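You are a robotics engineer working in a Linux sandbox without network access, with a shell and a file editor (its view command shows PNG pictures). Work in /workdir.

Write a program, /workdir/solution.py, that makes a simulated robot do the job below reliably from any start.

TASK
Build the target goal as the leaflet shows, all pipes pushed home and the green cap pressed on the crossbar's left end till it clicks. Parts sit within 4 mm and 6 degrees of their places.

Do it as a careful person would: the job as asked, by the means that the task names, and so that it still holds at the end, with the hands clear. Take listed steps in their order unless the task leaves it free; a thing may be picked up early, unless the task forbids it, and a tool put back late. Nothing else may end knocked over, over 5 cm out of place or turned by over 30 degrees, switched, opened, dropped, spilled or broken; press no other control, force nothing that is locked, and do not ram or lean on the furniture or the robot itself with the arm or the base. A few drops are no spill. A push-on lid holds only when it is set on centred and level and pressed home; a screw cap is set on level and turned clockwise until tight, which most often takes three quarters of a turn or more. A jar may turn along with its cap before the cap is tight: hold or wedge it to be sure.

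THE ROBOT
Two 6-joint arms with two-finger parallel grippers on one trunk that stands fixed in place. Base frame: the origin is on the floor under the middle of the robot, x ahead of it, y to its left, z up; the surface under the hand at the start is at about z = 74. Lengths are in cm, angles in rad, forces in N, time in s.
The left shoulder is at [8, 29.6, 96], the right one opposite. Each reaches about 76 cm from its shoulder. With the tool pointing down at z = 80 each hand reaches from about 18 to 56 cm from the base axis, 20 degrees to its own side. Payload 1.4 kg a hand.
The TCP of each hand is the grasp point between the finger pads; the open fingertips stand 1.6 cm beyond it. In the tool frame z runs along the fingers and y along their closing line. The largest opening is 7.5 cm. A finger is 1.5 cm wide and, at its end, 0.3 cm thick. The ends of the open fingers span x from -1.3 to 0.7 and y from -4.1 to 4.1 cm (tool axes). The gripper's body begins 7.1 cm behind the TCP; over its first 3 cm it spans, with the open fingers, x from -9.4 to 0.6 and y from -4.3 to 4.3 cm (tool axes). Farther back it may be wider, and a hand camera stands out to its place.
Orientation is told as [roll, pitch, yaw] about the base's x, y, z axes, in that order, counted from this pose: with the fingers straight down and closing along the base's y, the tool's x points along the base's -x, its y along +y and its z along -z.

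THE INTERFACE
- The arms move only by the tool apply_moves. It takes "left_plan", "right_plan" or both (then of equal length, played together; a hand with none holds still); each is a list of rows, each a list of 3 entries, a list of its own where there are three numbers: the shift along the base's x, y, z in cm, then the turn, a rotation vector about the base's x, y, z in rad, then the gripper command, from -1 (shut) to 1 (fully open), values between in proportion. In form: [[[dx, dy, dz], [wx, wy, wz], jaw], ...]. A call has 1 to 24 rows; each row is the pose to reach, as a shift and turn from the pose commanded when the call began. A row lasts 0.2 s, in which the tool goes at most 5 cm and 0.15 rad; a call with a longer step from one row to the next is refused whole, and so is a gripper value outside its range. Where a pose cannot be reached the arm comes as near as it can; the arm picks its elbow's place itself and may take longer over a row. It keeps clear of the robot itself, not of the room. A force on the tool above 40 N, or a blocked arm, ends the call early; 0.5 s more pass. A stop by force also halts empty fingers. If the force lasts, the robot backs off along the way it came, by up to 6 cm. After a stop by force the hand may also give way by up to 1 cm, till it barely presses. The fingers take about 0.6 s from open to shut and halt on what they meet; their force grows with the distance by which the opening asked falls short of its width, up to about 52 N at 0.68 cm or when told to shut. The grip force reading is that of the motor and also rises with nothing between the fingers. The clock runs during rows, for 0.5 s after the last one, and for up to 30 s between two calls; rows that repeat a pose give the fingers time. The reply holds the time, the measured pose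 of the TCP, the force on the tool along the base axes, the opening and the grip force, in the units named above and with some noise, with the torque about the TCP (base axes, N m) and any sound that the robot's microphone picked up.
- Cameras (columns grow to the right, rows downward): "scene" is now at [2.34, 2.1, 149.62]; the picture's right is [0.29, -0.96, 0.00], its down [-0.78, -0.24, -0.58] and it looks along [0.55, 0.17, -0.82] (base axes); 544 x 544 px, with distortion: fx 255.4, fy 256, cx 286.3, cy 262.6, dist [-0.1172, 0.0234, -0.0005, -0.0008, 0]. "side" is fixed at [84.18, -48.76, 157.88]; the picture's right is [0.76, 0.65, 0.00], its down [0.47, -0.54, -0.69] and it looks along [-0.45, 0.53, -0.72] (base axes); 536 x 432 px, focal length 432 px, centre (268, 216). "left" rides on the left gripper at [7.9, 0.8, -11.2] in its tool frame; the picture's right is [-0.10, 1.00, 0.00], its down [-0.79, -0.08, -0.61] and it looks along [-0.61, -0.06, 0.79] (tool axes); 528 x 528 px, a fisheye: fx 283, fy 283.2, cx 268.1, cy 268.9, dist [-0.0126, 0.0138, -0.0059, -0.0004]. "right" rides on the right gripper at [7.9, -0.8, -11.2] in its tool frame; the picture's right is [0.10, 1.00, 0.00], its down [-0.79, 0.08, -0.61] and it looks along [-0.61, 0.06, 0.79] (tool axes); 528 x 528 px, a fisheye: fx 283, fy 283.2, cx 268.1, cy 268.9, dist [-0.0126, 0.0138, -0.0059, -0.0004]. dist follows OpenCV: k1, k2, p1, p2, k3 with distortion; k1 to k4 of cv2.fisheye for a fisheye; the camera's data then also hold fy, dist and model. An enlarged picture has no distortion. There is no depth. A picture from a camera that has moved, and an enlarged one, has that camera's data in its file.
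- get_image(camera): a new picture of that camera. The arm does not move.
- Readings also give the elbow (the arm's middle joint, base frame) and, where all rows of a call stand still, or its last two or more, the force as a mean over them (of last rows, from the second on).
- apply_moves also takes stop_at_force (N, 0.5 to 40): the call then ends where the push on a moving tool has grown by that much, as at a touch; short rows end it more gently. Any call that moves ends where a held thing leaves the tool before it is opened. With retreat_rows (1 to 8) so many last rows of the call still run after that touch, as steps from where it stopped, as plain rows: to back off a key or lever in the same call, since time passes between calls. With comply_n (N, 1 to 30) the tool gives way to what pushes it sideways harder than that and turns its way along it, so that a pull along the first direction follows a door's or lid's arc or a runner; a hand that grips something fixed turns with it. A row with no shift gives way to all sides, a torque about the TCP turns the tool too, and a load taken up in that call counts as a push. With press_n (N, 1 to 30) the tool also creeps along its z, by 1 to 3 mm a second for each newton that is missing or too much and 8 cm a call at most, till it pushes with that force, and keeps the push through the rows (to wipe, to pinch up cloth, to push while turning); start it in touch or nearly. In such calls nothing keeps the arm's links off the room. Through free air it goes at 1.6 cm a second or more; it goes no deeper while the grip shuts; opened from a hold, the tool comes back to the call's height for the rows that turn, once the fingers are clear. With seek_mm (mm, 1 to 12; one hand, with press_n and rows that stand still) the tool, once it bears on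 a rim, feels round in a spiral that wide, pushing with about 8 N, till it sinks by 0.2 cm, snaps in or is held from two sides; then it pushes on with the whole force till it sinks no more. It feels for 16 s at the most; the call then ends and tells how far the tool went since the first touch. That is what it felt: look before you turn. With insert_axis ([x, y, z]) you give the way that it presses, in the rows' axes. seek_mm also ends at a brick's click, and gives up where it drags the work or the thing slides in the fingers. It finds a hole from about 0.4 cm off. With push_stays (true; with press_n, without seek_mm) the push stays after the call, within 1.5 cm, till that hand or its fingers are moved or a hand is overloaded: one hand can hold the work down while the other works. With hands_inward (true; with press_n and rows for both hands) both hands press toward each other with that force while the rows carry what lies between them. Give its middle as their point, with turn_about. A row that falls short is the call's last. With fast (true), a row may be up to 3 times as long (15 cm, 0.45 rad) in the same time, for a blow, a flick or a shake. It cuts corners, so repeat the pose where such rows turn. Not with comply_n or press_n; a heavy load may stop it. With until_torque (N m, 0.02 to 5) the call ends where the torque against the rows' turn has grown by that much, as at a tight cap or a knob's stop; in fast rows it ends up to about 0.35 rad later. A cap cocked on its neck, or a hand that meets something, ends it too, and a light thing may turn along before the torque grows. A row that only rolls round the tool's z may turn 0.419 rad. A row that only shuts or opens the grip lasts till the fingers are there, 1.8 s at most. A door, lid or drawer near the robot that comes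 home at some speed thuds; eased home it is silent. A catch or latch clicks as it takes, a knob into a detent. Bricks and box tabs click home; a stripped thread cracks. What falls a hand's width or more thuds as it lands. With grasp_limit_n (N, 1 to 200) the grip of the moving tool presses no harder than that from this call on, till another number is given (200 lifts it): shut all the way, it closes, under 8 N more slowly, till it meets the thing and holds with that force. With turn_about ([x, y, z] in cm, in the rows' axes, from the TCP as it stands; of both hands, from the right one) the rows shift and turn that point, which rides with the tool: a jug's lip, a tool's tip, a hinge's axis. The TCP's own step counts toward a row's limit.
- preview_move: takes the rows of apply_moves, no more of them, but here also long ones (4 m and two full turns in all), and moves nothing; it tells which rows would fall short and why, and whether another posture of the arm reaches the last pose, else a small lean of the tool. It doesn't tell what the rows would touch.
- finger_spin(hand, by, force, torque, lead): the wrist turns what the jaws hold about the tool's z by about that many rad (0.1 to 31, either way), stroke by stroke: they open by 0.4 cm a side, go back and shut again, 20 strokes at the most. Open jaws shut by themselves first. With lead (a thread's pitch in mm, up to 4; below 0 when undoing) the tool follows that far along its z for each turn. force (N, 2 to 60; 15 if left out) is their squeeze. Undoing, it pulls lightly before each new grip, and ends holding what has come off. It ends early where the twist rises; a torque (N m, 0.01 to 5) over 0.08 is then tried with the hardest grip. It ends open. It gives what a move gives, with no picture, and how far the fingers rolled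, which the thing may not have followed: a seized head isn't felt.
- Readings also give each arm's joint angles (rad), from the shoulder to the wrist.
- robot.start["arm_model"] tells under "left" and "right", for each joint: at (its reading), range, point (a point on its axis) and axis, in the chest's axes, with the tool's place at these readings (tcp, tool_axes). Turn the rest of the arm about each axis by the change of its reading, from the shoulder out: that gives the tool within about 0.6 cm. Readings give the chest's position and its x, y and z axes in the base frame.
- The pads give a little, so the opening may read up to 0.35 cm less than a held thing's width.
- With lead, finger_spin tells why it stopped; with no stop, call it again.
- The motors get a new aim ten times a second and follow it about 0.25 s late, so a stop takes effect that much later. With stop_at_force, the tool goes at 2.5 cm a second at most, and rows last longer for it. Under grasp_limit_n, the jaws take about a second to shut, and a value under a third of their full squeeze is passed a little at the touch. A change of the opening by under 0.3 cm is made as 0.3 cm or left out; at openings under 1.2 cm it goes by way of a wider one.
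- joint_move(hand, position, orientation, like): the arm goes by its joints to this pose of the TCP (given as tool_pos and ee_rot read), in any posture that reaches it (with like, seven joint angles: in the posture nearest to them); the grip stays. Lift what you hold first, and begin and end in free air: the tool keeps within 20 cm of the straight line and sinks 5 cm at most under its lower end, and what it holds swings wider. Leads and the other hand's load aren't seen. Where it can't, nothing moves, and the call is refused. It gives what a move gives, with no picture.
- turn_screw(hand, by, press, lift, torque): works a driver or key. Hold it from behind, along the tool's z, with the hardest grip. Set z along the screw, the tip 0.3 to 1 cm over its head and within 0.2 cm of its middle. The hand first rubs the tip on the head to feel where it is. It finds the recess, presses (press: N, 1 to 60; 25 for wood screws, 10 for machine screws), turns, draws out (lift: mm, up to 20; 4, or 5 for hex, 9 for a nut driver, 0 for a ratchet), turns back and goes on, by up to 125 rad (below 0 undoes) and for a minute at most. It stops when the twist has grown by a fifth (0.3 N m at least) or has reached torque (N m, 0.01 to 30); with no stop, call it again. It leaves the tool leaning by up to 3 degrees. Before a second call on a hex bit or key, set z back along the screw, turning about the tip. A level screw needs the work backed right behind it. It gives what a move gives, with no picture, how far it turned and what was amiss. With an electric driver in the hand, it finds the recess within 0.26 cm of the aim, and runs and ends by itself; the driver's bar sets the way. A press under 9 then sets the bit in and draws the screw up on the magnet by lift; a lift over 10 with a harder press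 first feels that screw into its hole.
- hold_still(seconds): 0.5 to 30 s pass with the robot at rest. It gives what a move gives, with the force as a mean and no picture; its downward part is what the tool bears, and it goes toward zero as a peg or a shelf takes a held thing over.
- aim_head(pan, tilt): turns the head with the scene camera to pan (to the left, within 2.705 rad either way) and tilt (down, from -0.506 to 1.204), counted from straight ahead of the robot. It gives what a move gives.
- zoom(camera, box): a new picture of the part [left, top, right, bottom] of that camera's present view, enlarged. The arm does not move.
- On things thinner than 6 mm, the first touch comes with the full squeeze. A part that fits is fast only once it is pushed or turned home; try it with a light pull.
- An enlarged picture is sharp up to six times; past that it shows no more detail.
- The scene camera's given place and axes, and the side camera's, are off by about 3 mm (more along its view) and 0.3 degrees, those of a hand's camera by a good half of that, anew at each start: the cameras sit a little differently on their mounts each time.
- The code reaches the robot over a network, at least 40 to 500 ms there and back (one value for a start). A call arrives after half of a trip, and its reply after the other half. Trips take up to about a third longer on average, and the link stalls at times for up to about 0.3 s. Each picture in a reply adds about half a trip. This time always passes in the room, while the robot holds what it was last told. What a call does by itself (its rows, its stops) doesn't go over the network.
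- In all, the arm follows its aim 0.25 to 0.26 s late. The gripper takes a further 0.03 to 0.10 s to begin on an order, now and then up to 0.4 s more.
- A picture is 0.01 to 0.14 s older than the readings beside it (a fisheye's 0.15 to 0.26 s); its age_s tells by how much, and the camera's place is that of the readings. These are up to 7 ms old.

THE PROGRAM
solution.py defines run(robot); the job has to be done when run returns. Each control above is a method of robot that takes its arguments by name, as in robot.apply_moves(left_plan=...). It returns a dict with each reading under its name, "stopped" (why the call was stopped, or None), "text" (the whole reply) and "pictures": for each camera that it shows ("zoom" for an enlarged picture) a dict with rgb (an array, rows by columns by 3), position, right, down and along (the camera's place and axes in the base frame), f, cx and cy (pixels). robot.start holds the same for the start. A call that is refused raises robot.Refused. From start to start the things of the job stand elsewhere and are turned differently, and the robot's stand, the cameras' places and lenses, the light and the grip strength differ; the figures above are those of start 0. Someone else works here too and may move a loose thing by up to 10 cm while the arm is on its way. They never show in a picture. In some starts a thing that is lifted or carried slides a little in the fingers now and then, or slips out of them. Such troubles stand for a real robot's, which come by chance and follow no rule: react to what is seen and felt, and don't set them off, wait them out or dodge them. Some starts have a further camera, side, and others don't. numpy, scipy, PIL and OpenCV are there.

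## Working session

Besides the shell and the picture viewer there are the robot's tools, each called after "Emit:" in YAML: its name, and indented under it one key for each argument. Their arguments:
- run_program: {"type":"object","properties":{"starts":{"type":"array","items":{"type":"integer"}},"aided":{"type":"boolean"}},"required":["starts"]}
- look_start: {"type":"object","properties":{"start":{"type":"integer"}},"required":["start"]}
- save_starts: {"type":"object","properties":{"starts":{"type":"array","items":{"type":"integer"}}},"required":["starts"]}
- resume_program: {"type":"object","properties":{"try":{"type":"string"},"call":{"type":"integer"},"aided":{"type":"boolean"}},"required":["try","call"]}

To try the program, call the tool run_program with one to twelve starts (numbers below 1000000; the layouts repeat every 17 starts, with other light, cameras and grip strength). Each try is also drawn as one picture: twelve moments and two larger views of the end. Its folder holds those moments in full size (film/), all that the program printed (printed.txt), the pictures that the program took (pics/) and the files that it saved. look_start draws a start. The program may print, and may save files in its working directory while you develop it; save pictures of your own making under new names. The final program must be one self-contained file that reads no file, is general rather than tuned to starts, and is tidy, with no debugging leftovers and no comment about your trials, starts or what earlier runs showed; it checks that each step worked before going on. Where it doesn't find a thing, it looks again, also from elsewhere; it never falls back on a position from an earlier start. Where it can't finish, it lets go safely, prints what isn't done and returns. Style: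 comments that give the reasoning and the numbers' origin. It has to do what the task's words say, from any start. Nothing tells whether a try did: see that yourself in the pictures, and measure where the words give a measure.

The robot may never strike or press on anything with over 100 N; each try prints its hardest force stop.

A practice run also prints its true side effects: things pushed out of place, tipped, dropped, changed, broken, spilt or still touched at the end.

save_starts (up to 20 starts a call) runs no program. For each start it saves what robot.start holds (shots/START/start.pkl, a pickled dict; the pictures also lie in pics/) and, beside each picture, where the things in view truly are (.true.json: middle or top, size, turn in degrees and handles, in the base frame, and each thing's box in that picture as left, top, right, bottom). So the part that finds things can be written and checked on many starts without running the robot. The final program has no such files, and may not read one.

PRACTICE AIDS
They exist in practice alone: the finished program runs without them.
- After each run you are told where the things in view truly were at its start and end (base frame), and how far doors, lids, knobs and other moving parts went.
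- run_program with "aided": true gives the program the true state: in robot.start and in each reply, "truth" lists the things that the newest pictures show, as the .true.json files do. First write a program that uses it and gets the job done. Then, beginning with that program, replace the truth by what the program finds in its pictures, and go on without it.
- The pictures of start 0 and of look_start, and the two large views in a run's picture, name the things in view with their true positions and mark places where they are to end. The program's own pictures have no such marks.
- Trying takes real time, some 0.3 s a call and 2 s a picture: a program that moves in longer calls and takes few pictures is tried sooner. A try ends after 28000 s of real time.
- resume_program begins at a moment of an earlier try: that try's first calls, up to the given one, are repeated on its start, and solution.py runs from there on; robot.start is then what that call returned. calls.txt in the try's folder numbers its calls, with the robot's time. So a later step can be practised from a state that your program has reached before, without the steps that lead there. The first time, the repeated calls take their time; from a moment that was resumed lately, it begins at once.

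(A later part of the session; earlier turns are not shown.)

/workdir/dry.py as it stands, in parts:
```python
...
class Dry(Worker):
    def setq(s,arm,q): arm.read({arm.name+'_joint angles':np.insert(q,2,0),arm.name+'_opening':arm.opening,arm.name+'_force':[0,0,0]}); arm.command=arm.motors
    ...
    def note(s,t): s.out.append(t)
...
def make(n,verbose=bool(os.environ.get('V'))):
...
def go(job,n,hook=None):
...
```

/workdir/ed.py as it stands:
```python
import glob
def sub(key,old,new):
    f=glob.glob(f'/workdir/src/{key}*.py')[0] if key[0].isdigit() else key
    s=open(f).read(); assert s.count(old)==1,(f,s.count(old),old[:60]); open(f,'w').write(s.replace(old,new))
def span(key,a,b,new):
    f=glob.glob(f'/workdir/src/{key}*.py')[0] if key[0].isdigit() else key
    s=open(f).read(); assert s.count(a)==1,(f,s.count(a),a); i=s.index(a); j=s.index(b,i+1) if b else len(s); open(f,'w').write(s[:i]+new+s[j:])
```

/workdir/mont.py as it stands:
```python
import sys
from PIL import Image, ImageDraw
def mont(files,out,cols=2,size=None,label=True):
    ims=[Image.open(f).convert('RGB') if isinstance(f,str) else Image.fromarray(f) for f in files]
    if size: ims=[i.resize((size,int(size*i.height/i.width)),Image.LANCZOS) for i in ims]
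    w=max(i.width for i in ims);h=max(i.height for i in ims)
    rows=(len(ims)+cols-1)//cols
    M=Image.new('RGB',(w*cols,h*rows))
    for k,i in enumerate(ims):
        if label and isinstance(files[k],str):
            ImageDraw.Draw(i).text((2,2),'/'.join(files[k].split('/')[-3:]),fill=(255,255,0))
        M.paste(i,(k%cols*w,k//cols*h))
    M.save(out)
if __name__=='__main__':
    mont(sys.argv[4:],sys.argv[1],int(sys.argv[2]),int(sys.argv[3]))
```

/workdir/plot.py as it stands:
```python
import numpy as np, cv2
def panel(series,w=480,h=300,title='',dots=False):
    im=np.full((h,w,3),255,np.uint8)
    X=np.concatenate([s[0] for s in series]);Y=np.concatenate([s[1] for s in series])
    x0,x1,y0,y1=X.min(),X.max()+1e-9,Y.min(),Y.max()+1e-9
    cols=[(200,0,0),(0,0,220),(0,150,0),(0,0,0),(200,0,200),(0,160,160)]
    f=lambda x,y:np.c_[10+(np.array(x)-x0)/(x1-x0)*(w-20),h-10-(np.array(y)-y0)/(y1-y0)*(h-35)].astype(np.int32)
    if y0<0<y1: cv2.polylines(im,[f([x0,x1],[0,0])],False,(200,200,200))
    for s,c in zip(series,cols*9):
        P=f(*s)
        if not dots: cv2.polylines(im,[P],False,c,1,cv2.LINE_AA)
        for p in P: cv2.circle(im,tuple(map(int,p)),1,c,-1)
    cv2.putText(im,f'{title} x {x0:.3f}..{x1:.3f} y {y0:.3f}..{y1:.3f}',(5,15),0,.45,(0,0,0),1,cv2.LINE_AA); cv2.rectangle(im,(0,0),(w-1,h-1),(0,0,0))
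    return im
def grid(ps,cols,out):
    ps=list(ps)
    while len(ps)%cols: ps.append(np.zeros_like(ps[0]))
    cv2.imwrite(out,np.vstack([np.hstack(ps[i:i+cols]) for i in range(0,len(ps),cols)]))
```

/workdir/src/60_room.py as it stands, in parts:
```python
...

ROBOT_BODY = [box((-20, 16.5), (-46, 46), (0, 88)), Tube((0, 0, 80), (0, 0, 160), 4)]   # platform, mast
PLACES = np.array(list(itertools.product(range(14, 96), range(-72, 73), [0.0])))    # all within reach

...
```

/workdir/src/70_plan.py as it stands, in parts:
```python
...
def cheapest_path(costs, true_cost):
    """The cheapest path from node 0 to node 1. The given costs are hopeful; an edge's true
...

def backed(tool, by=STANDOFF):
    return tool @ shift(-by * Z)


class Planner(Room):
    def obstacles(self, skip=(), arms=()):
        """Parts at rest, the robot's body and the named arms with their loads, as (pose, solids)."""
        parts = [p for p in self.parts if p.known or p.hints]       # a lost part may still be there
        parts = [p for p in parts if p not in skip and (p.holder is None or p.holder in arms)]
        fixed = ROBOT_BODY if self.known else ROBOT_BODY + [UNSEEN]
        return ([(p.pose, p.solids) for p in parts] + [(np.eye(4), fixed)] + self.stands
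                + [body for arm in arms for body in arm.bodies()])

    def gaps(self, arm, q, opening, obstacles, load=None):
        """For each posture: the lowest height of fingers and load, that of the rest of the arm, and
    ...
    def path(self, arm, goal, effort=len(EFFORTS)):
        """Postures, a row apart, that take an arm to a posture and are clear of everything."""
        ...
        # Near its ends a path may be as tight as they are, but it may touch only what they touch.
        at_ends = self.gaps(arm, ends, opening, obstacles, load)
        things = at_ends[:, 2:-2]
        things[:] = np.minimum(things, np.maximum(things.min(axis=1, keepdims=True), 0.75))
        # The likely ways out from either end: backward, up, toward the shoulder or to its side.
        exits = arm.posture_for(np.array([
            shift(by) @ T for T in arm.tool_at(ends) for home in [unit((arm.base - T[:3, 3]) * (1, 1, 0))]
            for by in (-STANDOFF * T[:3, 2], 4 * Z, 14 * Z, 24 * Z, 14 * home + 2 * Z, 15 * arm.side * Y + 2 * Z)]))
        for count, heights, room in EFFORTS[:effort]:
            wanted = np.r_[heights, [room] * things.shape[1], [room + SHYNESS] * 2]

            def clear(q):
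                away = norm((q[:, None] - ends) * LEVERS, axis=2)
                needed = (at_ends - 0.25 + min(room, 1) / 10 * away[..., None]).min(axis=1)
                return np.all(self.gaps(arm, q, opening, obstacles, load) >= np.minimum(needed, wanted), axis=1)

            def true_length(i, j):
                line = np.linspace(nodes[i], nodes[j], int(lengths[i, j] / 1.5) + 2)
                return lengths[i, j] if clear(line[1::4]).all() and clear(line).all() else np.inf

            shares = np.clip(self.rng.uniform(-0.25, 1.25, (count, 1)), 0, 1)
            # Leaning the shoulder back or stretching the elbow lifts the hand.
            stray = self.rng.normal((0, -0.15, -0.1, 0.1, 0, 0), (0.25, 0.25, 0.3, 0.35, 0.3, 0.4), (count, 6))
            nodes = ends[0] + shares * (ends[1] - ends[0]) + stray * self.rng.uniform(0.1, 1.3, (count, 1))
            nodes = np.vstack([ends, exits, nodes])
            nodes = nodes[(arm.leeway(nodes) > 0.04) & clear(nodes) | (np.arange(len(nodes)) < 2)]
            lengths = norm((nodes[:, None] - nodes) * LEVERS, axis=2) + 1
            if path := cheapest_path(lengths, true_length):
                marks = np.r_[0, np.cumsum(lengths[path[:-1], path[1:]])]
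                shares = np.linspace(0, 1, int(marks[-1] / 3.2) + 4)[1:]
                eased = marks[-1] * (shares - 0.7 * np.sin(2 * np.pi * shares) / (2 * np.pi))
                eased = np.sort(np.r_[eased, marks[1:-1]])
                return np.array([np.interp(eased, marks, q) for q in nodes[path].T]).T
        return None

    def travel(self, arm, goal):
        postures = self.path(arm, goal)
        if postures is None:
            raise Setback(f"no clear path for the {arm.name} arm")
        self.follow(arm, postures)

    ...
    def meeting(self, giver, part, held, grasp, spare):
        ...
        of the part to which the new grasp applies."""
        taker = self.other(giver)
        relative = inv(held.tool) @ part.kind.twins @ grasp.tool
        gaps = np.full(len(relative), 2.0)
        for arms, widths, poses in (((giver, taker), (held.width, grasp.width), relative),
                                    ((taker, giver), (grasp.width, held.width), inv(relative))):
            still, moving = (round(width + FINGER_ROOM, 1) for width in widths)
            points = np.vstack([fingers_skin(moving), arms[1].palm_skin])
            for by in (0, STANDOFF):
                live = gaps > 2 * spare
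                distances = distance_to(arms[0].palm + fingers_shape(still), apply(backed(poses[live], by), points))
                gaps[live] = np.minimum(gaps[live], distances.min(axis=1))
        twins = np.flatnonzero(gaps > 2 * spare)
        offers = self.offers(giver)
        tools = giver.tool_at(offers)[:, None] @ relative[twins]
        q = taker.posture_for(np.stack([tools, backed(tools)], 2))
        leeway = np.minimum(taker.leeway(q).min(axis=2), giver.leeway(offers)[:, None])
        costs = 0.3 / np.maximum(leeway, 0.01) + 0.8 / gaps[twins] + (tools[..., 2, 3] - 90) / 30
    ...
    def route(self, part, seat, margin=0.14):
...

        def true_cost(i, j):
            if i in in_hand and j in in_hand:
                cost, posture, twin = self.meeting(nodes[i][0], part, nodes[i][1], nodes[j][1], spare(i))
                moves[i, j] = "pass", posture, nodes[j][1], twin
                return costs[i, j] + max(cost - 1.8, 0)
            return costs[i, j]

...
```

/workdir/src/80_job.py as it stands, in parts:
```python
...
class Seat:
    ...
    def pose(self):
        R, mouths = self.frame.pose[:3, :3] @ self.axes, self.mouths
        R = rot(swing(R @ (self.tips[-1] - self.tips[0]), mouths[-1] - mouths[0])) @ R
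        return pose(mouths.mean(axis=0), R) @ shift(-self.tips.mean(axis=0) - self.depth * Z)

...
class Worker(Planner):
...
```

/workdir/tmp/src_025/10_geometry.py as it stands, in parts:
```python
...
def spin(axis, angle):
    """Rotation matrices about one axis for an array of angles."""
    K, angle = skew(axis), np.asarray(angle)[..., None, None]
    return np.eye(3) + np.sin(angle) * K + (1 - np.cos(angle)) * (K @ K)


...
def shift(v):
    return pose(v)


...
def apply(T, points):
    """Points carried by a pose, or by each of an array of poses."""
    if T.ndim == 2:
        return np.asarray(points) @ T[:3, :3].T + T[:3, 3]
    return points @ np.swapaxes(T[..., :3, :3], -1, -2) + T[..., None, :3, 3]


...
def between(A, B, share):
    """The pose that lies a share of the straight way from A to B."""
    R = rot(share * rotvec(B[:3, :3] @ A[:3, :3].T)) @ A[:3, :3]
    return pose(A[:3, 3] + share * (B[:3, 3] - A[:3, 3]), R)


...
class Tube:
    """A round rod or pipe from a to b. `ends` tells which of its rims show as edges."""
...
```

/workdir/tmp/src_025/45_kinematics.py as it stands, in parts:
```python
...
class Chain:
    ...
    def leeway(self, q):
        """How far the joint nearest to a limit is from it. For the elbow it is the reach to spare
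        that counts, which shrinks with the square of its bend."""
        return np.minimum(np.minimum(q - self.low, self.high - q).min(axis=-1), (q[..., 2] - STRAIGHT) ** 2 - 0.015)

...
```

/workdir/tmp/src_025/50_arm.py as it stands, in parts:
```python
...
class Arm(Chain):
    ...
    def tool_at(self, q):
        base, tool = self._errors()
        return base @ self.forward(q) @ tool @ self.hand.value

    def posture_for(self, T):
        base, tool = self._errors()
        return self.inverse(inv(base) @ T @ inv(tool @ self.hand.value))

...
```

View /workdir/tmp/m.png

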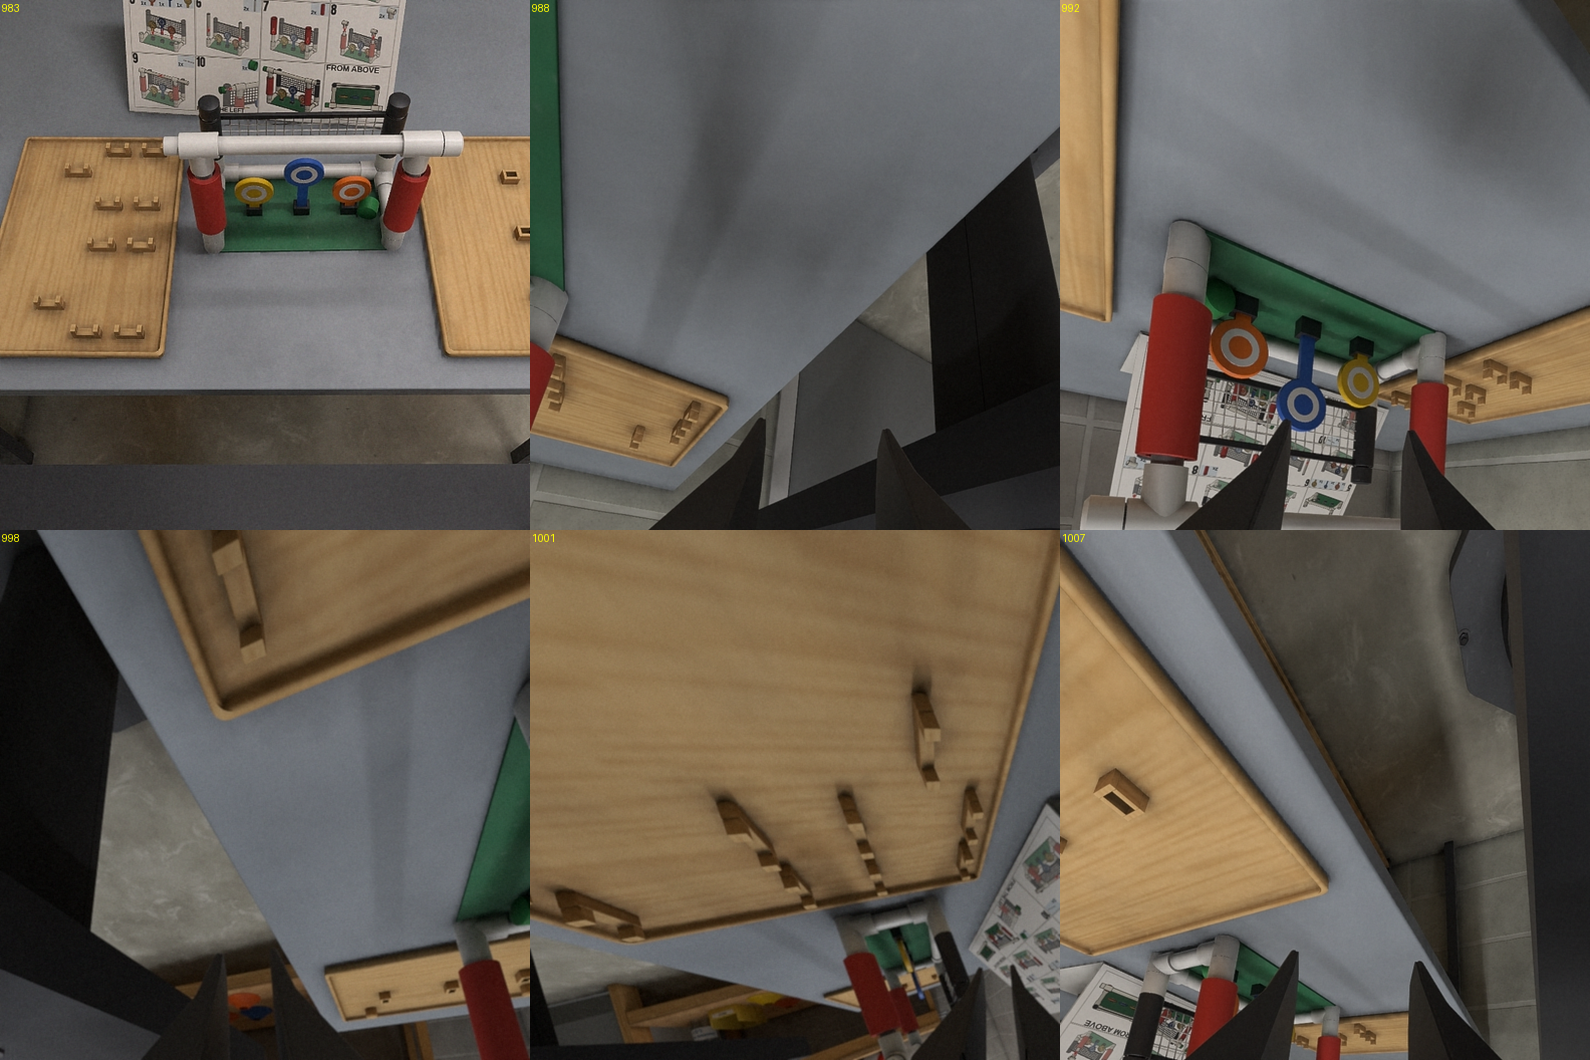

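```bash
cd /workdir && rm -rf tmp/src_026 && cp -r src tmp/src_026 && cat > tmp/e.py <<'E'
from ed import *
sub('70','''def backed(tool, by=STANDOFF):
    return tool @ shift(-by * Z)
''','''def backed(tool, by=STANDOFF):
    return tool @ shift(-by * Z)


def peril(tools):
    """How far a thing would fall from these poses, against the room it has to roll toward the robot."""
    return (tools[..., 2, 3] - TABLE) / np.maximum(tools[..., 0, 3] - PLATFORM, 3)
''')
sub('60','''ROBOT_BODY = [box((-20, 16.5), (-46, 46), (0, 88)), Tube((0, 0, 80), (0, 0, 160), 4)]   # platform, mast
''','''PLATFORM = 16.5              # front of the robot's platform; the table begins a little beyond it
ROBOT_BODY = [box((-20, PLATFORM), (-46, 46), (0, 88)), Tube((0, 0, 80), (0, 0, 160), 4)]    # with the mast
''')
span('70','''        for count, heights, room in EFFORTS[:effort]:''','''            wanted = np.r_''','''        # A cap that slips out bounces about as far as it has fallen, so it is carried low.
        bouncy = arm.part and "cap" in arm.part.name
        if bouncy:
            exits = np.vstack([exits, self.low_postures(arm, *arm.tool_at(ends))])

        def toll(q):
            return np.maximum(peril(arm.tool_at(q)), 0.1) if bouncy else np.ones(len(q))

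        for count, heights, room in EFFORTS[:effort]:
''')
sub('70','''            def true_length(i, j):
                line = np.linspace(nodes[i], nodes[j], int(lengths[i, j] / 1.5) + 2)
                return lengths[i, j] if clear''','''            def true_cost(i, j):
                line = np.linspace(nodes[i], nodes[j], int(lengths[i, j] / 1.5) + 2)
                return lengths[i, j] * toll(line).mean() if clear''')
sub('70','''cheapest_path(lengths, true_length):''','''cheapest_path(lengths * np.add.outer(toll(nodes), toll(nodes)) / 2, true_cost):''')
sub('70','''    def travel(self, arm, goal):''','''    def low_postures(self, arm, start, goal):
        """Random postures just over the table, on and beside the way between two poses."""
        tools = []
        for along, turned in np.clip(self.rng.uniform(-0.2, 1.4, (120, 2)), 0, 1):
            x, y, _ = between(start, goal, along)[:3, 3] + self.rng.normal(0, 6, 3)
            tools.append(pose((x, y, 83.5), rot(self.rng.normal(0, (0.15, 0.15, 0.5))) @ between(start, goal, turned)[:3, :3]))
        return arm.posture_for(np.array(tools))

    def travel(self, arm, goal):''')
sub('70','''            for by in (0, STANDOFF):
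                live''','''            for by in np.linspace(0, STANDOFF, 4):
                live''')
E
python3 - < tmp/e.py; cat dry.py; cat dry.sh
```

```text
"""kinematic dry run of the planner on true layouts"""
from dev import *
GREEN=[(57,-11),(63,-27),(53.5,-26),(59,-32.5),(52,-32),(50.5,-33),(60,-30),(76.5,-33),(68,-30.5),(64,-33),(61,-26),(54.5,-27),(67,-15.5),(50.5,-26),(67,-20),(57,-32.5),(63,-28)]
NAMES={'goal frame':'frame','post pad':'pad','tee fitting':'tee','slip cap':'black cap','net panel':'net'}
ONLY=eval(os.environ.get("ONLY","()"))
class R:
    class Refused(Exception): pass
class Dry(Worker):
    def setq(s,arm,q): arm.read({arm.name+'_joint angles':np.insert(q,2,0),arm.name+'_opening':arm.opening,arm.name+'_force':[0,0,0]}); arm.command=arm.motors
    def follow(s,arm,post):
        post=np.atleast_2d(post); s.rows+=len(post); s.setq(arm,post[-1])
    def send(s,*a,**k): pass
    def grip(s,arm,opening,squeeze=200): arm.jaw=min(opening,7.5); arm.opening=arm.jaw or s.w
    def close(s,arm,part,grasp): s.w=grasp.width-.1; Worker.close(s,arm,part,grasp)
    def snap(s,*a): return None
    def orient(s,*a): return {}
    def locate(s,*a): return Fit(1,1,100)
    def review(s,v): pass
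    def watch(s,*a): return True
    def enter(s,part,seat,cameras): s.glide(part.holder,seat.in_line(part,seat.depth-.5)@inv(part.value))
    def push_home(s,part,seat,least):
        s.glide(part.holder,seat.in_line(part,0)@inv(part.value))
        s.clicked=True
        st=min(a.strength(a.q,seat.pose[:3,2],seat.pose[:3,3]) for a in s.arms if a.part)
        if st<min(seat.force,28): s.note('%dN'%st)
        if b:=seat.hosts[0].holder:
            a=part.holder; res=[]
            for F in (16,24,32):
                push,at=-F*seat.pose[:3,2],part.pose[:3,3]
                qa,qb=a.q+a.strain(a.q,push,at),b.q+b.strain(b.q,-push,at)
                res.append(round(float(s.clearance(a,qa[None],3,b.bodies(qb))[0,0]),1))
            s.note('GAP%s lee%.2f/%.2f zl%s zr%s'%(res,a.leeway(qa),b.leeway(qb),a.hand.pose[:3,2].round(1),b.hand.pose[:3,2].round(1)))
    def note(s,t): s.out.append(t)
    def route(s,part,seat,*a):
        t=time.time(); r=Worker.route(s,part,seat,*a)
        if a: s.note("TIGHT"); return r
        s.note(r[0]+(r[1].name[0].upper() if r[0]=='pick' else '')+('(%.0fs)'%(time.time()-t) if time.time()-t>3 else '')+(gname(r[2]) if s.verbose and r[0] in('pick','pass') else '')); return r
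    def post_helper(s,part,seat,force):
        t=time.time(); r=Worker.post_helper(s,part,seat,force)
        h=s.other(part.holder); m=seat.mouths[-1 if h is s.right else 0]; d=m-(s.scene if h.name not in r else h.camera).pose[:3,3]
        if len(r)==3: s.note('[s%d a%d]'%(np.degrees(np.arccos(abs(unit(d*(1,0,1))@unit((m-s.scene.pose[:3,3])*(1,0,1))))),np.degrees(np.arcsin(unit(d)@seat.pose[:3,2]))))
        s.note(('NO' if h.name not in r else '')+'%d/%d'%(norm(d),np.degrees(np.arccos(abs(unit(d)@unit(m-part.holder.camera.pose[:3,3])))))+('(%ds)'%(time.time()-t) if time.time()-t>3 else ''))
        return r
def make(n,verbose=bool(os.environ.get('V'))):
    r=R(); r.start=pickle.load(open(f'shots/{n}/start.pkl','rb')); job=Dry(r); job.rows=0; job.out=[]; job.verbose=verbose
    for a in job.arms: a.value=a.value*0
    L={}
    for f in glob.glob(f'shots/{n}/pics/*.true.json'):
        for t in json.load(open(f))['things']: L[(t['name'],tuple(t['centre']))]=t
    def put(name,T):
        p=[p for p in job.parts if p.name==name and not p.known][0]; p.place(T); p.known=True; job.note_support(p); job.wall=max(job.wall,p.centre[1]+11)
    for t in L.values():
        c=np.array(t['centre']);Rz=rot(Z*(t['yaw']+90)*DEG)
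        put(NAMES.get(t['name'],t['name']),pose(c,Rz@rot(-Y*90*DEG))@shift(-Z*t['size'][2]/2) if t['tilt']>45 else pose((c[0],c[1],t['foot_top_z'][0]),Rz))
    put('green cap',shift((*GREEN[n],74)))
    f=job.frame.pose[:3,3]; put('leaflet',shift((f[0]+(14 if n==15 else 18),f[1],74)))
    for a in job.arms: job.setq(a,PARKED)
    return job
def go(job,n,hook=None):
    res=[]
    for i,(name,seat) in enumerate(job.steps()):
        job.out=[]; t=time.time()
        like=[p for p in job.parts if p.name==name and not p.fitted]
        part=min(like,key=lambda p:norm(p.centre-seat.mouths[0]))
        if hook: hook(job,i,part,seat)
        if ONLY and i not in ONLY: part.place(seat.pose); part.fitted=True; part.attach(job.frame); continue
        try: job.install(part,seat)
        except Setback as e:
            job.note('!!!! %s'%e)
            for a in job.arms: a.part=None; a.jaw=a.opening=4; job.setq(a,PARKED)
            for p in job.parts: p.holder=None
            part.place(seat.pose); part.fitted=True; part.attach(job.frame)
        res.append('%d%s:'%(i,name[0])+' '.join(job.out).replace('pickL fit','L').replace('pickR fit','R'))
    print(n,' | '.join(res),flush=True)
if __name__=='__main__':
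    for n in sys.argv[1:]: go(make(int(n)),int(n))
def upto(n,k,verbose=False):
    job=make(n,verbose)
    for i,(name,seat) in enumerate(job.steps()):
        part=min([p for p in job.parts if p.name==name and not p.fitted],key=lambda p:norm(p.centre-seat.mouths[0]))
        if i==k: return job,part,seat
        part.place(seat.pose); part.fitted=True; part.attach(job.frame)
cd /workdir; (python3 - 0 1 2 3 4 5 6 7 < dry.py > tmp/d1.txt 2>&1 & python3 - 8 9 10 11 12 13 14 15 16 < dry.py > tmp/d2.txt 2>&1; wait); cat tmp/d1.txt tmp/d2.txt | sed -e 's/pick//g' -e 's/ fit//g' -e 's/ | /|/g' -e 's/ pass/>/g' -e 's/ \(1[0-9]\|2[0-9]\)\/[6-9][0-9]//g' -e 's/|[0-9]*\([a-z]\):/|\1/g' -e 's/ zl.*//'
```

```bash
cd /workdir && python3 - <<'E'
from ed import *
sub('dry.py','''post=np.atleast_2d(post); s.rows+=len(post); s.setq(arm,post[-1])''','''post=np.atleast_2d(post); s.rows+=len(post)
        if os.environ.get('P') and arm.part and 'cap' in arm.part.name and len(post)>8:
            T=arm.tool_at(post); s.note('\\n     %s n%d peril %.0f '%(arm.name,len(post),peril(T).sum())+' '.join('%d,%d,%d'%tuple(p) for p in T[np.linspace(0,len(T)-1,8).astype(int),:3,3])+'\\n')
        s.setq(arm,post[-1])''')
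E
time P=1 ONLY="(15,)" bash dry.sh | sed -e 's/.*|g/g/' | cut -c1-150
```

```text
0 15g:R put 
     right n38 peril 11 56,-11,80 54,-13,81 51,-16,83 46,-17,83 37,-8,83 38,0,82 39,6,80 39,10,78
 L 
     left n56 peril 23 39,10,80 37,9,84 38,17,83 37,28,83 44,33,83 55,36,83 50,34,89 46,32,95
 NO74/56 GAP[4.0, 4.0, 4.0] lee0.21/0.22
1 15g:R put 
     right n45 peril 29 62,-27,80 60,-27,81 55,-28,83 55,-9,100 43,4,115 31,-1,90 29,-2,82 31,0,78
 L 
     left n41 peril 29 31,0,80 31,4,81 29,13,85 29,20,84 29,23,83 38,26,83 36,21,91 36,21,95
 NO66/47 GAP[4.0, 4.0, 4.0] lee0.29/0.27
2 15g:R> 
     right n28 peril 18 52,-26,81 53,-26,84 53,-26,91 52,-20,95 50,-5,97 45,5,100 43,9,100 43,9,97
 
     left n35 peril 31 44,10,97 44,12,99 43,14,95 45,22,84 43,22,90 37,21,97 35,22,99 35,22,96
 NO64/69 GAP[4.0, 4.0, 4.0] lee0.92/0.18
3 15g:R> 
     right n44 peril 34 58,-32,80 59,-32,86 58,-30,95 54,-12,101 42,4,108 38,9,103 38,9,92 36,7,87
 
     left n22 peril 15 37,8,87 37,9,89 36,11,90 36,11,88 39,13,88 43,14,91 46,13,94 47,13,95
 NO69/67 GAP[4.0, 4.0, 4.0] lee0.80/0.17
4 15g:R put 
     right n42 peril 30 52,-31,80 54,-30,83 58,-25,92 50,-9,94 38,0,108 33,-2,93 29,-9,83 29,-10,79
 L 
     left n42 peril 30 29,-9,80 28,-8,81 27,-6,83 28,9,83 33,13,83 38,12,86 39,11,92 38,12,95
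 NO65/64 GAP[4.0, 4.0, 4.0] lee0.31/0.14
5 15g:R> 
     right n39 peril 37 49,-33,80 47,-34,83 46,-32,87 44,-26,97 39,-21,106 40,-14,106 39,-9,105 38,-5,105
 
     left n31 peril 66 39,-5,105 36,-4,104 32,-1,102 29,6,102 27,15,109 28,15,103 27,15,98 27,16,95
 NO61/60 GAP[4.0, 4.0, 4.0] lee0.56/0.22
6 15g:R put 
     right n39 peril 26 59,-30,80 57,-30,83 55,-23,89 46,-12,97 32,-6,102 32,-6,86 31,-7,81 32,-6,78
 L 
     left n38 peril 25 32,-5,80 31,-6,82 30,1,83 25,13,83 35,19,83 42,21,83 41,17,91 41,17,95
 NO67/53 GAP[4.0, 4.0, 4.0] lee0.27/0.16
7 15g:R> 
     right n49 peril 28 75,-33,81 75,-41,85 70,-57,95 75,-34,100 65,-9,106 51,5,106 41,9,95 35,9,90
 
     left n16 peril 11 37,9,91 37,9,91 38,10,90 40,12,90 43,14,91 47,15,92 50,16,94 52,15,95
 NO74/57 27N GAP[4.0, 4.0, 0.3] lee0.89/0.22
8 15g:R put 
     right n48 peril 33 67,-30,80 65,-32,82 62,-28,87 49,-11,97 31,-5,102 29,-5,88 28,-6,81 30,-5,78
 L 
     left n50 peril 67 30,-4,80 28,-1,83 30,-4,93 32,0,100 29,16,96 27,22,97 36,19,96 40,17,95
 NO66/61 GAP[4.0, 4.0, 4.0] lee0.16/0.15
9 15g:R put 
     right n39 peril 18 63,-33,80 61,-33,81 58,-34,83 56,-23,100 40,-5,102 38,-3,87 38,-4,81 40,-5,78
 L 
     left n42 peril 29 40,-4,80 39,-1,81 35,7,83 36,10,84 37,17,93 37,20,97 45,18,96 48,17,95
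 NO72/57 GAP[4.0, 4.0, 4.0] lee0.31/0.27
10 15g:R put 
     right n54 peril 38 60,-26,80 61,-26,87 57,-20,96 41,-8,102 31,-6,92 30,-19,83 31,-11,80 31,-6,78
 L 
     left n43 peril 45 31,-5,80 30,-4,82 29,2,83 26,12,84 26,18,91 31,21,97 39,18,96 42,17,95
 NO67/58 GAP[4.0, 4.0, 4.0] lee0.22/0.15
11 15g:R put 
     right n42 peril 29 54,-26,80 56,-24,83 59,-19,92 50,-3,95 45,13,109 36,14,99 31,3,84 30,-4,79
 L 
     left n46 peril 30 29,-3,80 28,-2,84 30,5,83 26,17,83 40,25,83 41,20,84 38,17,91 39,18,95
 NO66/61 GAP[4.0, 4.0, 4.0] lee0.16/0.15
12 15g:R> 
     right n50 peril 30 66,-16,80 66,-25,81 68,-36,92 69,-21,98 58,-2,105 46,8,103 35,9,94 35,9,90
 
     left n30 peril 26 36,9,91 36,11,94 36,16,94 36,24,93 40,29,94 47,33,97 51,33,100 52,32,96
 NO77/80 GAP[4.0, 4.0, 4.0] lee0.40/0.43
13 15g:R put 
     right n41 peril 29 50,-25,80 50,-22,82 49,-15,86 46,0,94 41,16,109 32,11,91 27,0,81 26,-4,79
 L 
     left n37 peril 27 26,-3,80 27,0,81 27,7,82 28,13,82 32,19,82 36,22,85 38,19,92 39,18,95
 NO65/56 GAP[4.0, 4.0, 4.0] lee0.21/0.16
14 15g:R put 
     right n43 peril 26 66,-20,80 64,-20,82 61,-18,86 55,-8,101 32,4,102 34,11,89 33,10,82 32,4,78
 L 
     left n39 peril 20 32,5,80 32,9,81 32,16,82 36,26,83 39,28,83 42,31,84 42,28,91 43,28,95
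 NO70/65 GAP[4.0, 4.0, 4.0] lee0.06/0.34
15 15g:R put 
     right n47 peril 29 56,-31,80 56,-27,82 54,-19,86 51,-9,95 43,13,112 35,10,91 31,-1,82 29,-4,79
 L 
     left n37 peril 21 29,-3,80 30,0,81 30,7,82 31,13,81 36,19,82 39,22,85 41,19,92 42,18,95
 NO67/62 GAP[4.0, 4.0, 4.0] lee0.16/0.16
16 15g:R put 
     right n42 peril 21 62,-27,80 63,-27,84 62,-27,93 55,-15,98 40,-5,102 38,-3,88 38,-4,81 40,-5,78
 L 
     left n37 peril 16 40,-4,80 38,-3,83 37,-4,83 38,0,83 39,10,83 49,16,83 49,16,90 47,17,95
 NO71/57 GAP[4.0, 4.0, 4.0] lee0.31/0.27
real	1m36.388s
user	2m46.494s
sys	0m0.269s
```

```bash
cd /workdir && cat > tmp/e.py <<'E'
from ed import *
span('70','''    def low_postures(self''','''    def travel(''','''    def low_postures(self, arm, start, goal, count=200):
        """Random postures that have the hand just over the table, near the way between two others."""
        along, turned = arm.tool_at(start + np.clip(self.rng.uniform(-0.2, 1.4, (2, count, 1)), 0, 1) * (goal - start))
        places = self.rng.normal(along[:, :3, 3], 6) * (1, 1, 0) + (CLUTTER + 6.5) * Z
        return arm.posture_for(pose(places, spin(Z, self.rng.normal(0, 0.5, count)) @ turned[:, :3, :3]))

''')
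sub('70','self.low_postures(arm, *arm.tool_at(ends))','self.low_postures(arm, *ends)')
E
python3 - < tmp/e.py; time P=1 ONLY="(15,)" bash dry.sh | sed -e 's/.*|g/g/' | grep -E "left|right|!!" | cut -c1-150
```

```text
     right n33 peril 19 56,-11,80 57,-15,83 57,-6,95 50,4,115 42,13,99 32,17,86 35,14,81 39,10,78
     left n48 peril 45 39,10,80 39,10,84 41,9,95 39,16,99 34,25,95 32,31,97 42,32,96 46,32,95
     right n46 peril 34 62,-26,80 63,-26,85 62,-27,94 52,-10,99 35,-1,102 29,2,90 27,2,82 31,0,78
     left n46 peril 45 31,0,80 30,-2,83 32,-2,93 34,0,103 42,7,100 45,23,88 40,21,92 36,21,95
     right n28 peril 18 52,-26,81 53,-26,84 53,-26,91 52,-20,95 50,-5,97 45,5,100 43,9,100 43,9,97
     left n31 peril 27 44,10,97 43,12,94 41,19,89 39,31,84 39,29,89 36,23,97 35,22,99 35,22,96
     right n48 peril 33 58,-32,80 59,-32,86 58,-28,95 52,-7,102 38,6,110 37,8,89 37,7,84 36,7,87
     left n22 peril 14 37,8,87 35,9,86 34,12,85 33,17,83 38,17,85 43,15,90 46,14,94 47,13,95
     right n51 peril 52 52,-31,81 52,-29,88 50,-24,98 45,-3,102 31,2,104 28,-7,95 27,-11,82 29,-10,79
     left n59 peril 77 29,-9,80 26,-7,83 29,-9,92 29,-9,104 40,-1,106 39,11,109 40,12,100 38,12,95
     right n40 peril 37 49,-33,80 47,-35,82 43,-37,84 43,-30,93 39,-21,106 39,-15,106 39,-9,105 38,-5,105
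     left n31 peril 66 39,-5,105 36,-4,104 32,-1,102 29,6,102 27,15,109 28,15,103 27,15,98 27,16,95
     right n42 peril 30 59,-30,80 60,-30,85 59,-29,94 48,-14,100 32,-6,102 30,-2,88 30,-3,81 32,-6,78
     left n56 peril 46 32,-5,80 31,-7,84 33,-7,98 48,-6,109 58,9,97 45,18,85 42,16,92 41,17,95
     right n40 peril 26 75,-32,81 76,-28,87 74,-17,101 69,-8,108 59,4,106 49,7,104 40,9,95 35,9,90
     left n20 peril 11 37,9,90 37,10,89 38,12,85 39,14,84 42,15,86 47,16,90 51,16,94 52,15,95
     right n57 peril 39 67,-30,80 62,-32,81 61,-21,83 54,-9,93 36,-5,102 29,-2,92 27,-3,82 30,-5,78
     left n49 peril 68 30,-5,80 27,-6,83 30,-7,93 31,0,101 29,16,96 27,22,97 36,19,96 40,17,95
     right n39 peril 19 63,-32,80 61,-30,82 61,-25,91 54,-13,103 40,-5,102 38,-5,83 39,-5,80 40,-5,78
     left n40 peril 16 40,-4,80 40,-5,81 41,0,83 40,12,83 45,17,83 52,16,85 50,16,92 48,17,95
     right n44 peril 33 60,-26,80 61,-26,86 59,-24,94 48,-12,100 31,-6,102 29,-2,89 28,-3,82 31,-6,78
     left n46 peril 26 31,-5,80 30,-1,82 27,5,83 34,16,83 39,19,83 48,19,84 42,17,91 42,17,95
     right n40 peril 35 54,-26,81 56,-21,85 56,-8,99 48,2,113 35,12,108 30,3,90 27,-5,82 30,-4,79
     left n53 peril 41 29,-4,80 27,-6,82 27,0,84 26,13,83 32,21,83 35,18,85 37,17,91 39,18,95
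     right n40 peril 26 66,-15,80 65,-16,82 64,-10,92 60,0,106 53,7,104 46,8,103 38,12,94 35,9,90
     left n38 peril 19 36,9,90 36,13,87 36,18,83 43,28,83 46,40,83 47,37,87 50,35,92 52,32,96
     right n36 peril 36 50,-25,81 52,-20,85 52,-9,97 45,2,112 34,11,107 29,9,95 27,0,82 26,-4,79
     left n41 peril 27 26,-3,80 27,0,81 27,8,82 34,19,83 34,17,81 37,16,83 39,17,90 39,18,95
     right n41 peril 29 66,-20,80 65,-21,82 63,-15,93 53,-2,104 34,4,103 30,8,89 29,6,81 32,4,78
     left n43 peril 46 31,5,80 30,4,83 32,4,90 31,8,94 33,15,104 40,22,102 43,28,100 43,28,95
     right n40 peril 28 57,-31,80 57,-28,82 56,-19,87 51,-3,94 36,12,106 30,3,90 27,-5,82 29,-4,79
     left n46 peril 29 29,-4,80 27,-6,80 28,2,82 28,14,83 33,19,83 41,17,83 42,18,89 42,18,95
     right n43 peril 21 62,-27,80 63,-27,85 62,-27,94 53,-13,99 40,-5,102 37,-4,83 39,-4,80 40,-5,78
     left n36 peril 16 40,-4,80 39,-3,82 36,-3,82 35,2,83 43,14,83 49,17,86 49,17,92 47,17,95
real	1m27.032s
user	2m29.892s
sys	0m0.306s
```

```bash
cd /workdir && cat > tmp/a.py <<'E'
import os; os.environ['ONLY']='(15,)'
from dry import *
class Stop(Exception): pass
def state(n):
    job=make(n); tr=Worker.travel
    def travel(arm,goal):
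        if arm.part and arm is job.left: job.goal=goal; raise Stop
        tr(job,arm,goal)
    job.travel=travel
    try: go(job,n)
    except Stop: pass
    return job
if __name__=='__main__':
  for n in (0,1,4,6,8,14):
    j=state(n); a=j.left; ends=np.array([a.q,j.goal]); T=a.tool_at(ends)
    print(n,ends.round(2).tolist()); print('  z',T[:,:3,2].round(2).tolist(),'x',T[:,:3,0].round(2).tolist())
    q=j.low_postures(a,*ends); ok=a.leeway(q)>.04
    g=j.gaps(a,q[ok],2.7,j.obstacles(arms=[j.right]),apply(a.part.value,a.part.skin))
    print('  lee',ok.sum(),'tips',(g[:,0]>81).sum(),'body',(g[:,1]>81).sum(),'gaps',(g[:,2:].min(1)>2.5).sum(),'all',((g[:,:2]>81).all(1)&(g[:,2:].min(1)>2.5)).sum())
E
cp tmp/a.py capstate.py; python3 - < tmp/a.py
```

```text
0 [[0.66, 0.43, 2.11, 0.17, 2.07, 0.81], [-0.45, 0.7, 1.39, 1.29, 0.64, 0.95]]
  z [[0.58, 0.16, -0.8], [0.22, -0.78, -0.58]] x [[-0.77, -0.21, -0.6], [-0.15, -0.62, 0.77]]
  lee 175 tips 83 body 139 gaps 44 all 22
1 [[0.83, 0.36, 2.26, -0.12, 1.44, -0.17], [-0.25, -0.03, 2.54, -0.0, 0.56, 1.39]]
  z [[0.3, -0.52, -0.8], [0.52, -0.74, -0.43]] x [[-0.4, 0.69, -0.6], [-0.49, -0.67, 0.56]]
  lee 168 tips 97 body 130 gaps 22 all 13
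4 [[1.04, 0.62, 1.79, 0.21, 1.56, -0.01], [0.02, 0.34, 2.55, -1.03, 0.48, 1.54]]
  z [[0.25, -0.43, -0.87], [0.42, -0.9, -0.13]] x [[-0.43, 0.75, -0.5], [-0.87, -0.44, 0.22]]
  lee 158 tips 125 body 124 gaps 34 all 27
6 [[0.9, 0.5, 2.05, -0.04, 1.48, -0.11], [-0.1, 0.2, 2.44, -0.43, 0.53, 1.43]]
  z [[0.3, -0.52, -0.8], [0.49, -0.82, -0.3]] x [[-0.4, 0.69, -0.6], [-0.71, -0.58, 0.4]]
  lee 169 tips 131 body 129 gaps 25 all 20
8 [[0.95, 0.5, 1.98, 0.14, 1.52, -0.09], [-0.11, 0.56, 1.7, 1.21, 0.56, 1.19]]
  z [[0.25, -0.43, -0.87], [-0.08, -0.86, -0.5]] x [[-0.43, 0.75, -0.5], [-0.04, -0.5, 0.87]]
  lee 165 tips 100 body 129 gaps 32 all 25
14 [[0.75, 0.3, 2.29, 0.02, 1.56, -0.03], [-0.38, 0.73, 1.48, 1.31, 0.39, 0.3]]
  z [[0.35, -0.35, -0.87], [0.21, -0.91, -0.35]] x [[-0.61, 0.61, -0.5], [-0.68, -0.4, 0.61]]
  lee 167 tips 127 body 120 gaps 25 all 19
```

```bash
cd /workdir && cat > tmp/a.py <<'E'
from capstate import *
import dev
def low(count,zs,sd,tilt,cart):
    def f(self,arm,start,goal):
        sh=np.clip(self.rng.uniform(-0.2, 1.4, (2, count, 1)), 0, 1)
        along, turned = arm.tool_at(start + sh * (goal - start))
        if cart:
            A,B=arm.tool_at(np.array([start,goal])); along=np.array([between(A,B,s) for s in sh[0,:,0]]); turned=np.array([between(A,B,s) for s in sh[1,:,0]])
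        places = self.rng.normal(along[:, :3, 3], sd); places[:,2]=self.rng.uniform(*zs,count)
        R=Rotation.from_rotvec(self.rng.normal(0,(tilt,tilt,.5),(count,3))).as_matrix()
        return arm.posture_for(pose(places, R @ turned[:, :3, :3]))
    return f
S=[state(n) for n in (0,1,4,6,8,10,14)]
for args in [(300,(83.5,83.6),6,.15,1),(300,(83.5,83.6),6,.15,0),(600,(83,90),5,.2,1),(600,(83,90),5,.2,0),(600,(83,86),5,.3,0)]:
    Planner.low_postures=low(*args); out=[];t=time.time()
    for j in S:
        for k in range(2):
            p=j.path(j.left,j.goal); out.append(int(peril(j.left.tool_at(p)).sum()))
    print(args,out,np.mean(out).round(),'%.1fs'%((time.time()-t)/len(out)),flush=True)
E
python3 - < tmp/a.py
```

```text
(300, (83.5, 83.6), 6, 0.15, 1) [19, 18, 57, 63, 29, 33, 26, 50, 66, 51, 59, 25, 19, 63] 41.0 1.6s
(300, (83.5, 83.6), 6, 0.15, 0) [21, 22, 62, 62, 71, 71, 23, 49, 24, 67, 28, 28, 60, 48] 45.0 1.5s
(600, (83, 90), 5, 0.2, 1) [18, 19, 39, 46, 24, 25, 22, 22, 37, 34, 28, 30, 30, 30] 29.0 3.5s
(600, (83, 90), 5, 0.2, 0) [19, 19, 41, 33, 34, 47, 22, 25, 35, 34, 31, 32, 38, 32] 32.0 2.6s
(600, (83, 86), 5, 0.3, 0) [19, 20, 30, 35, 42, 29, 23, 23, 32, 31, 30, 25, 28, 27] 28.0 2.6s
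```

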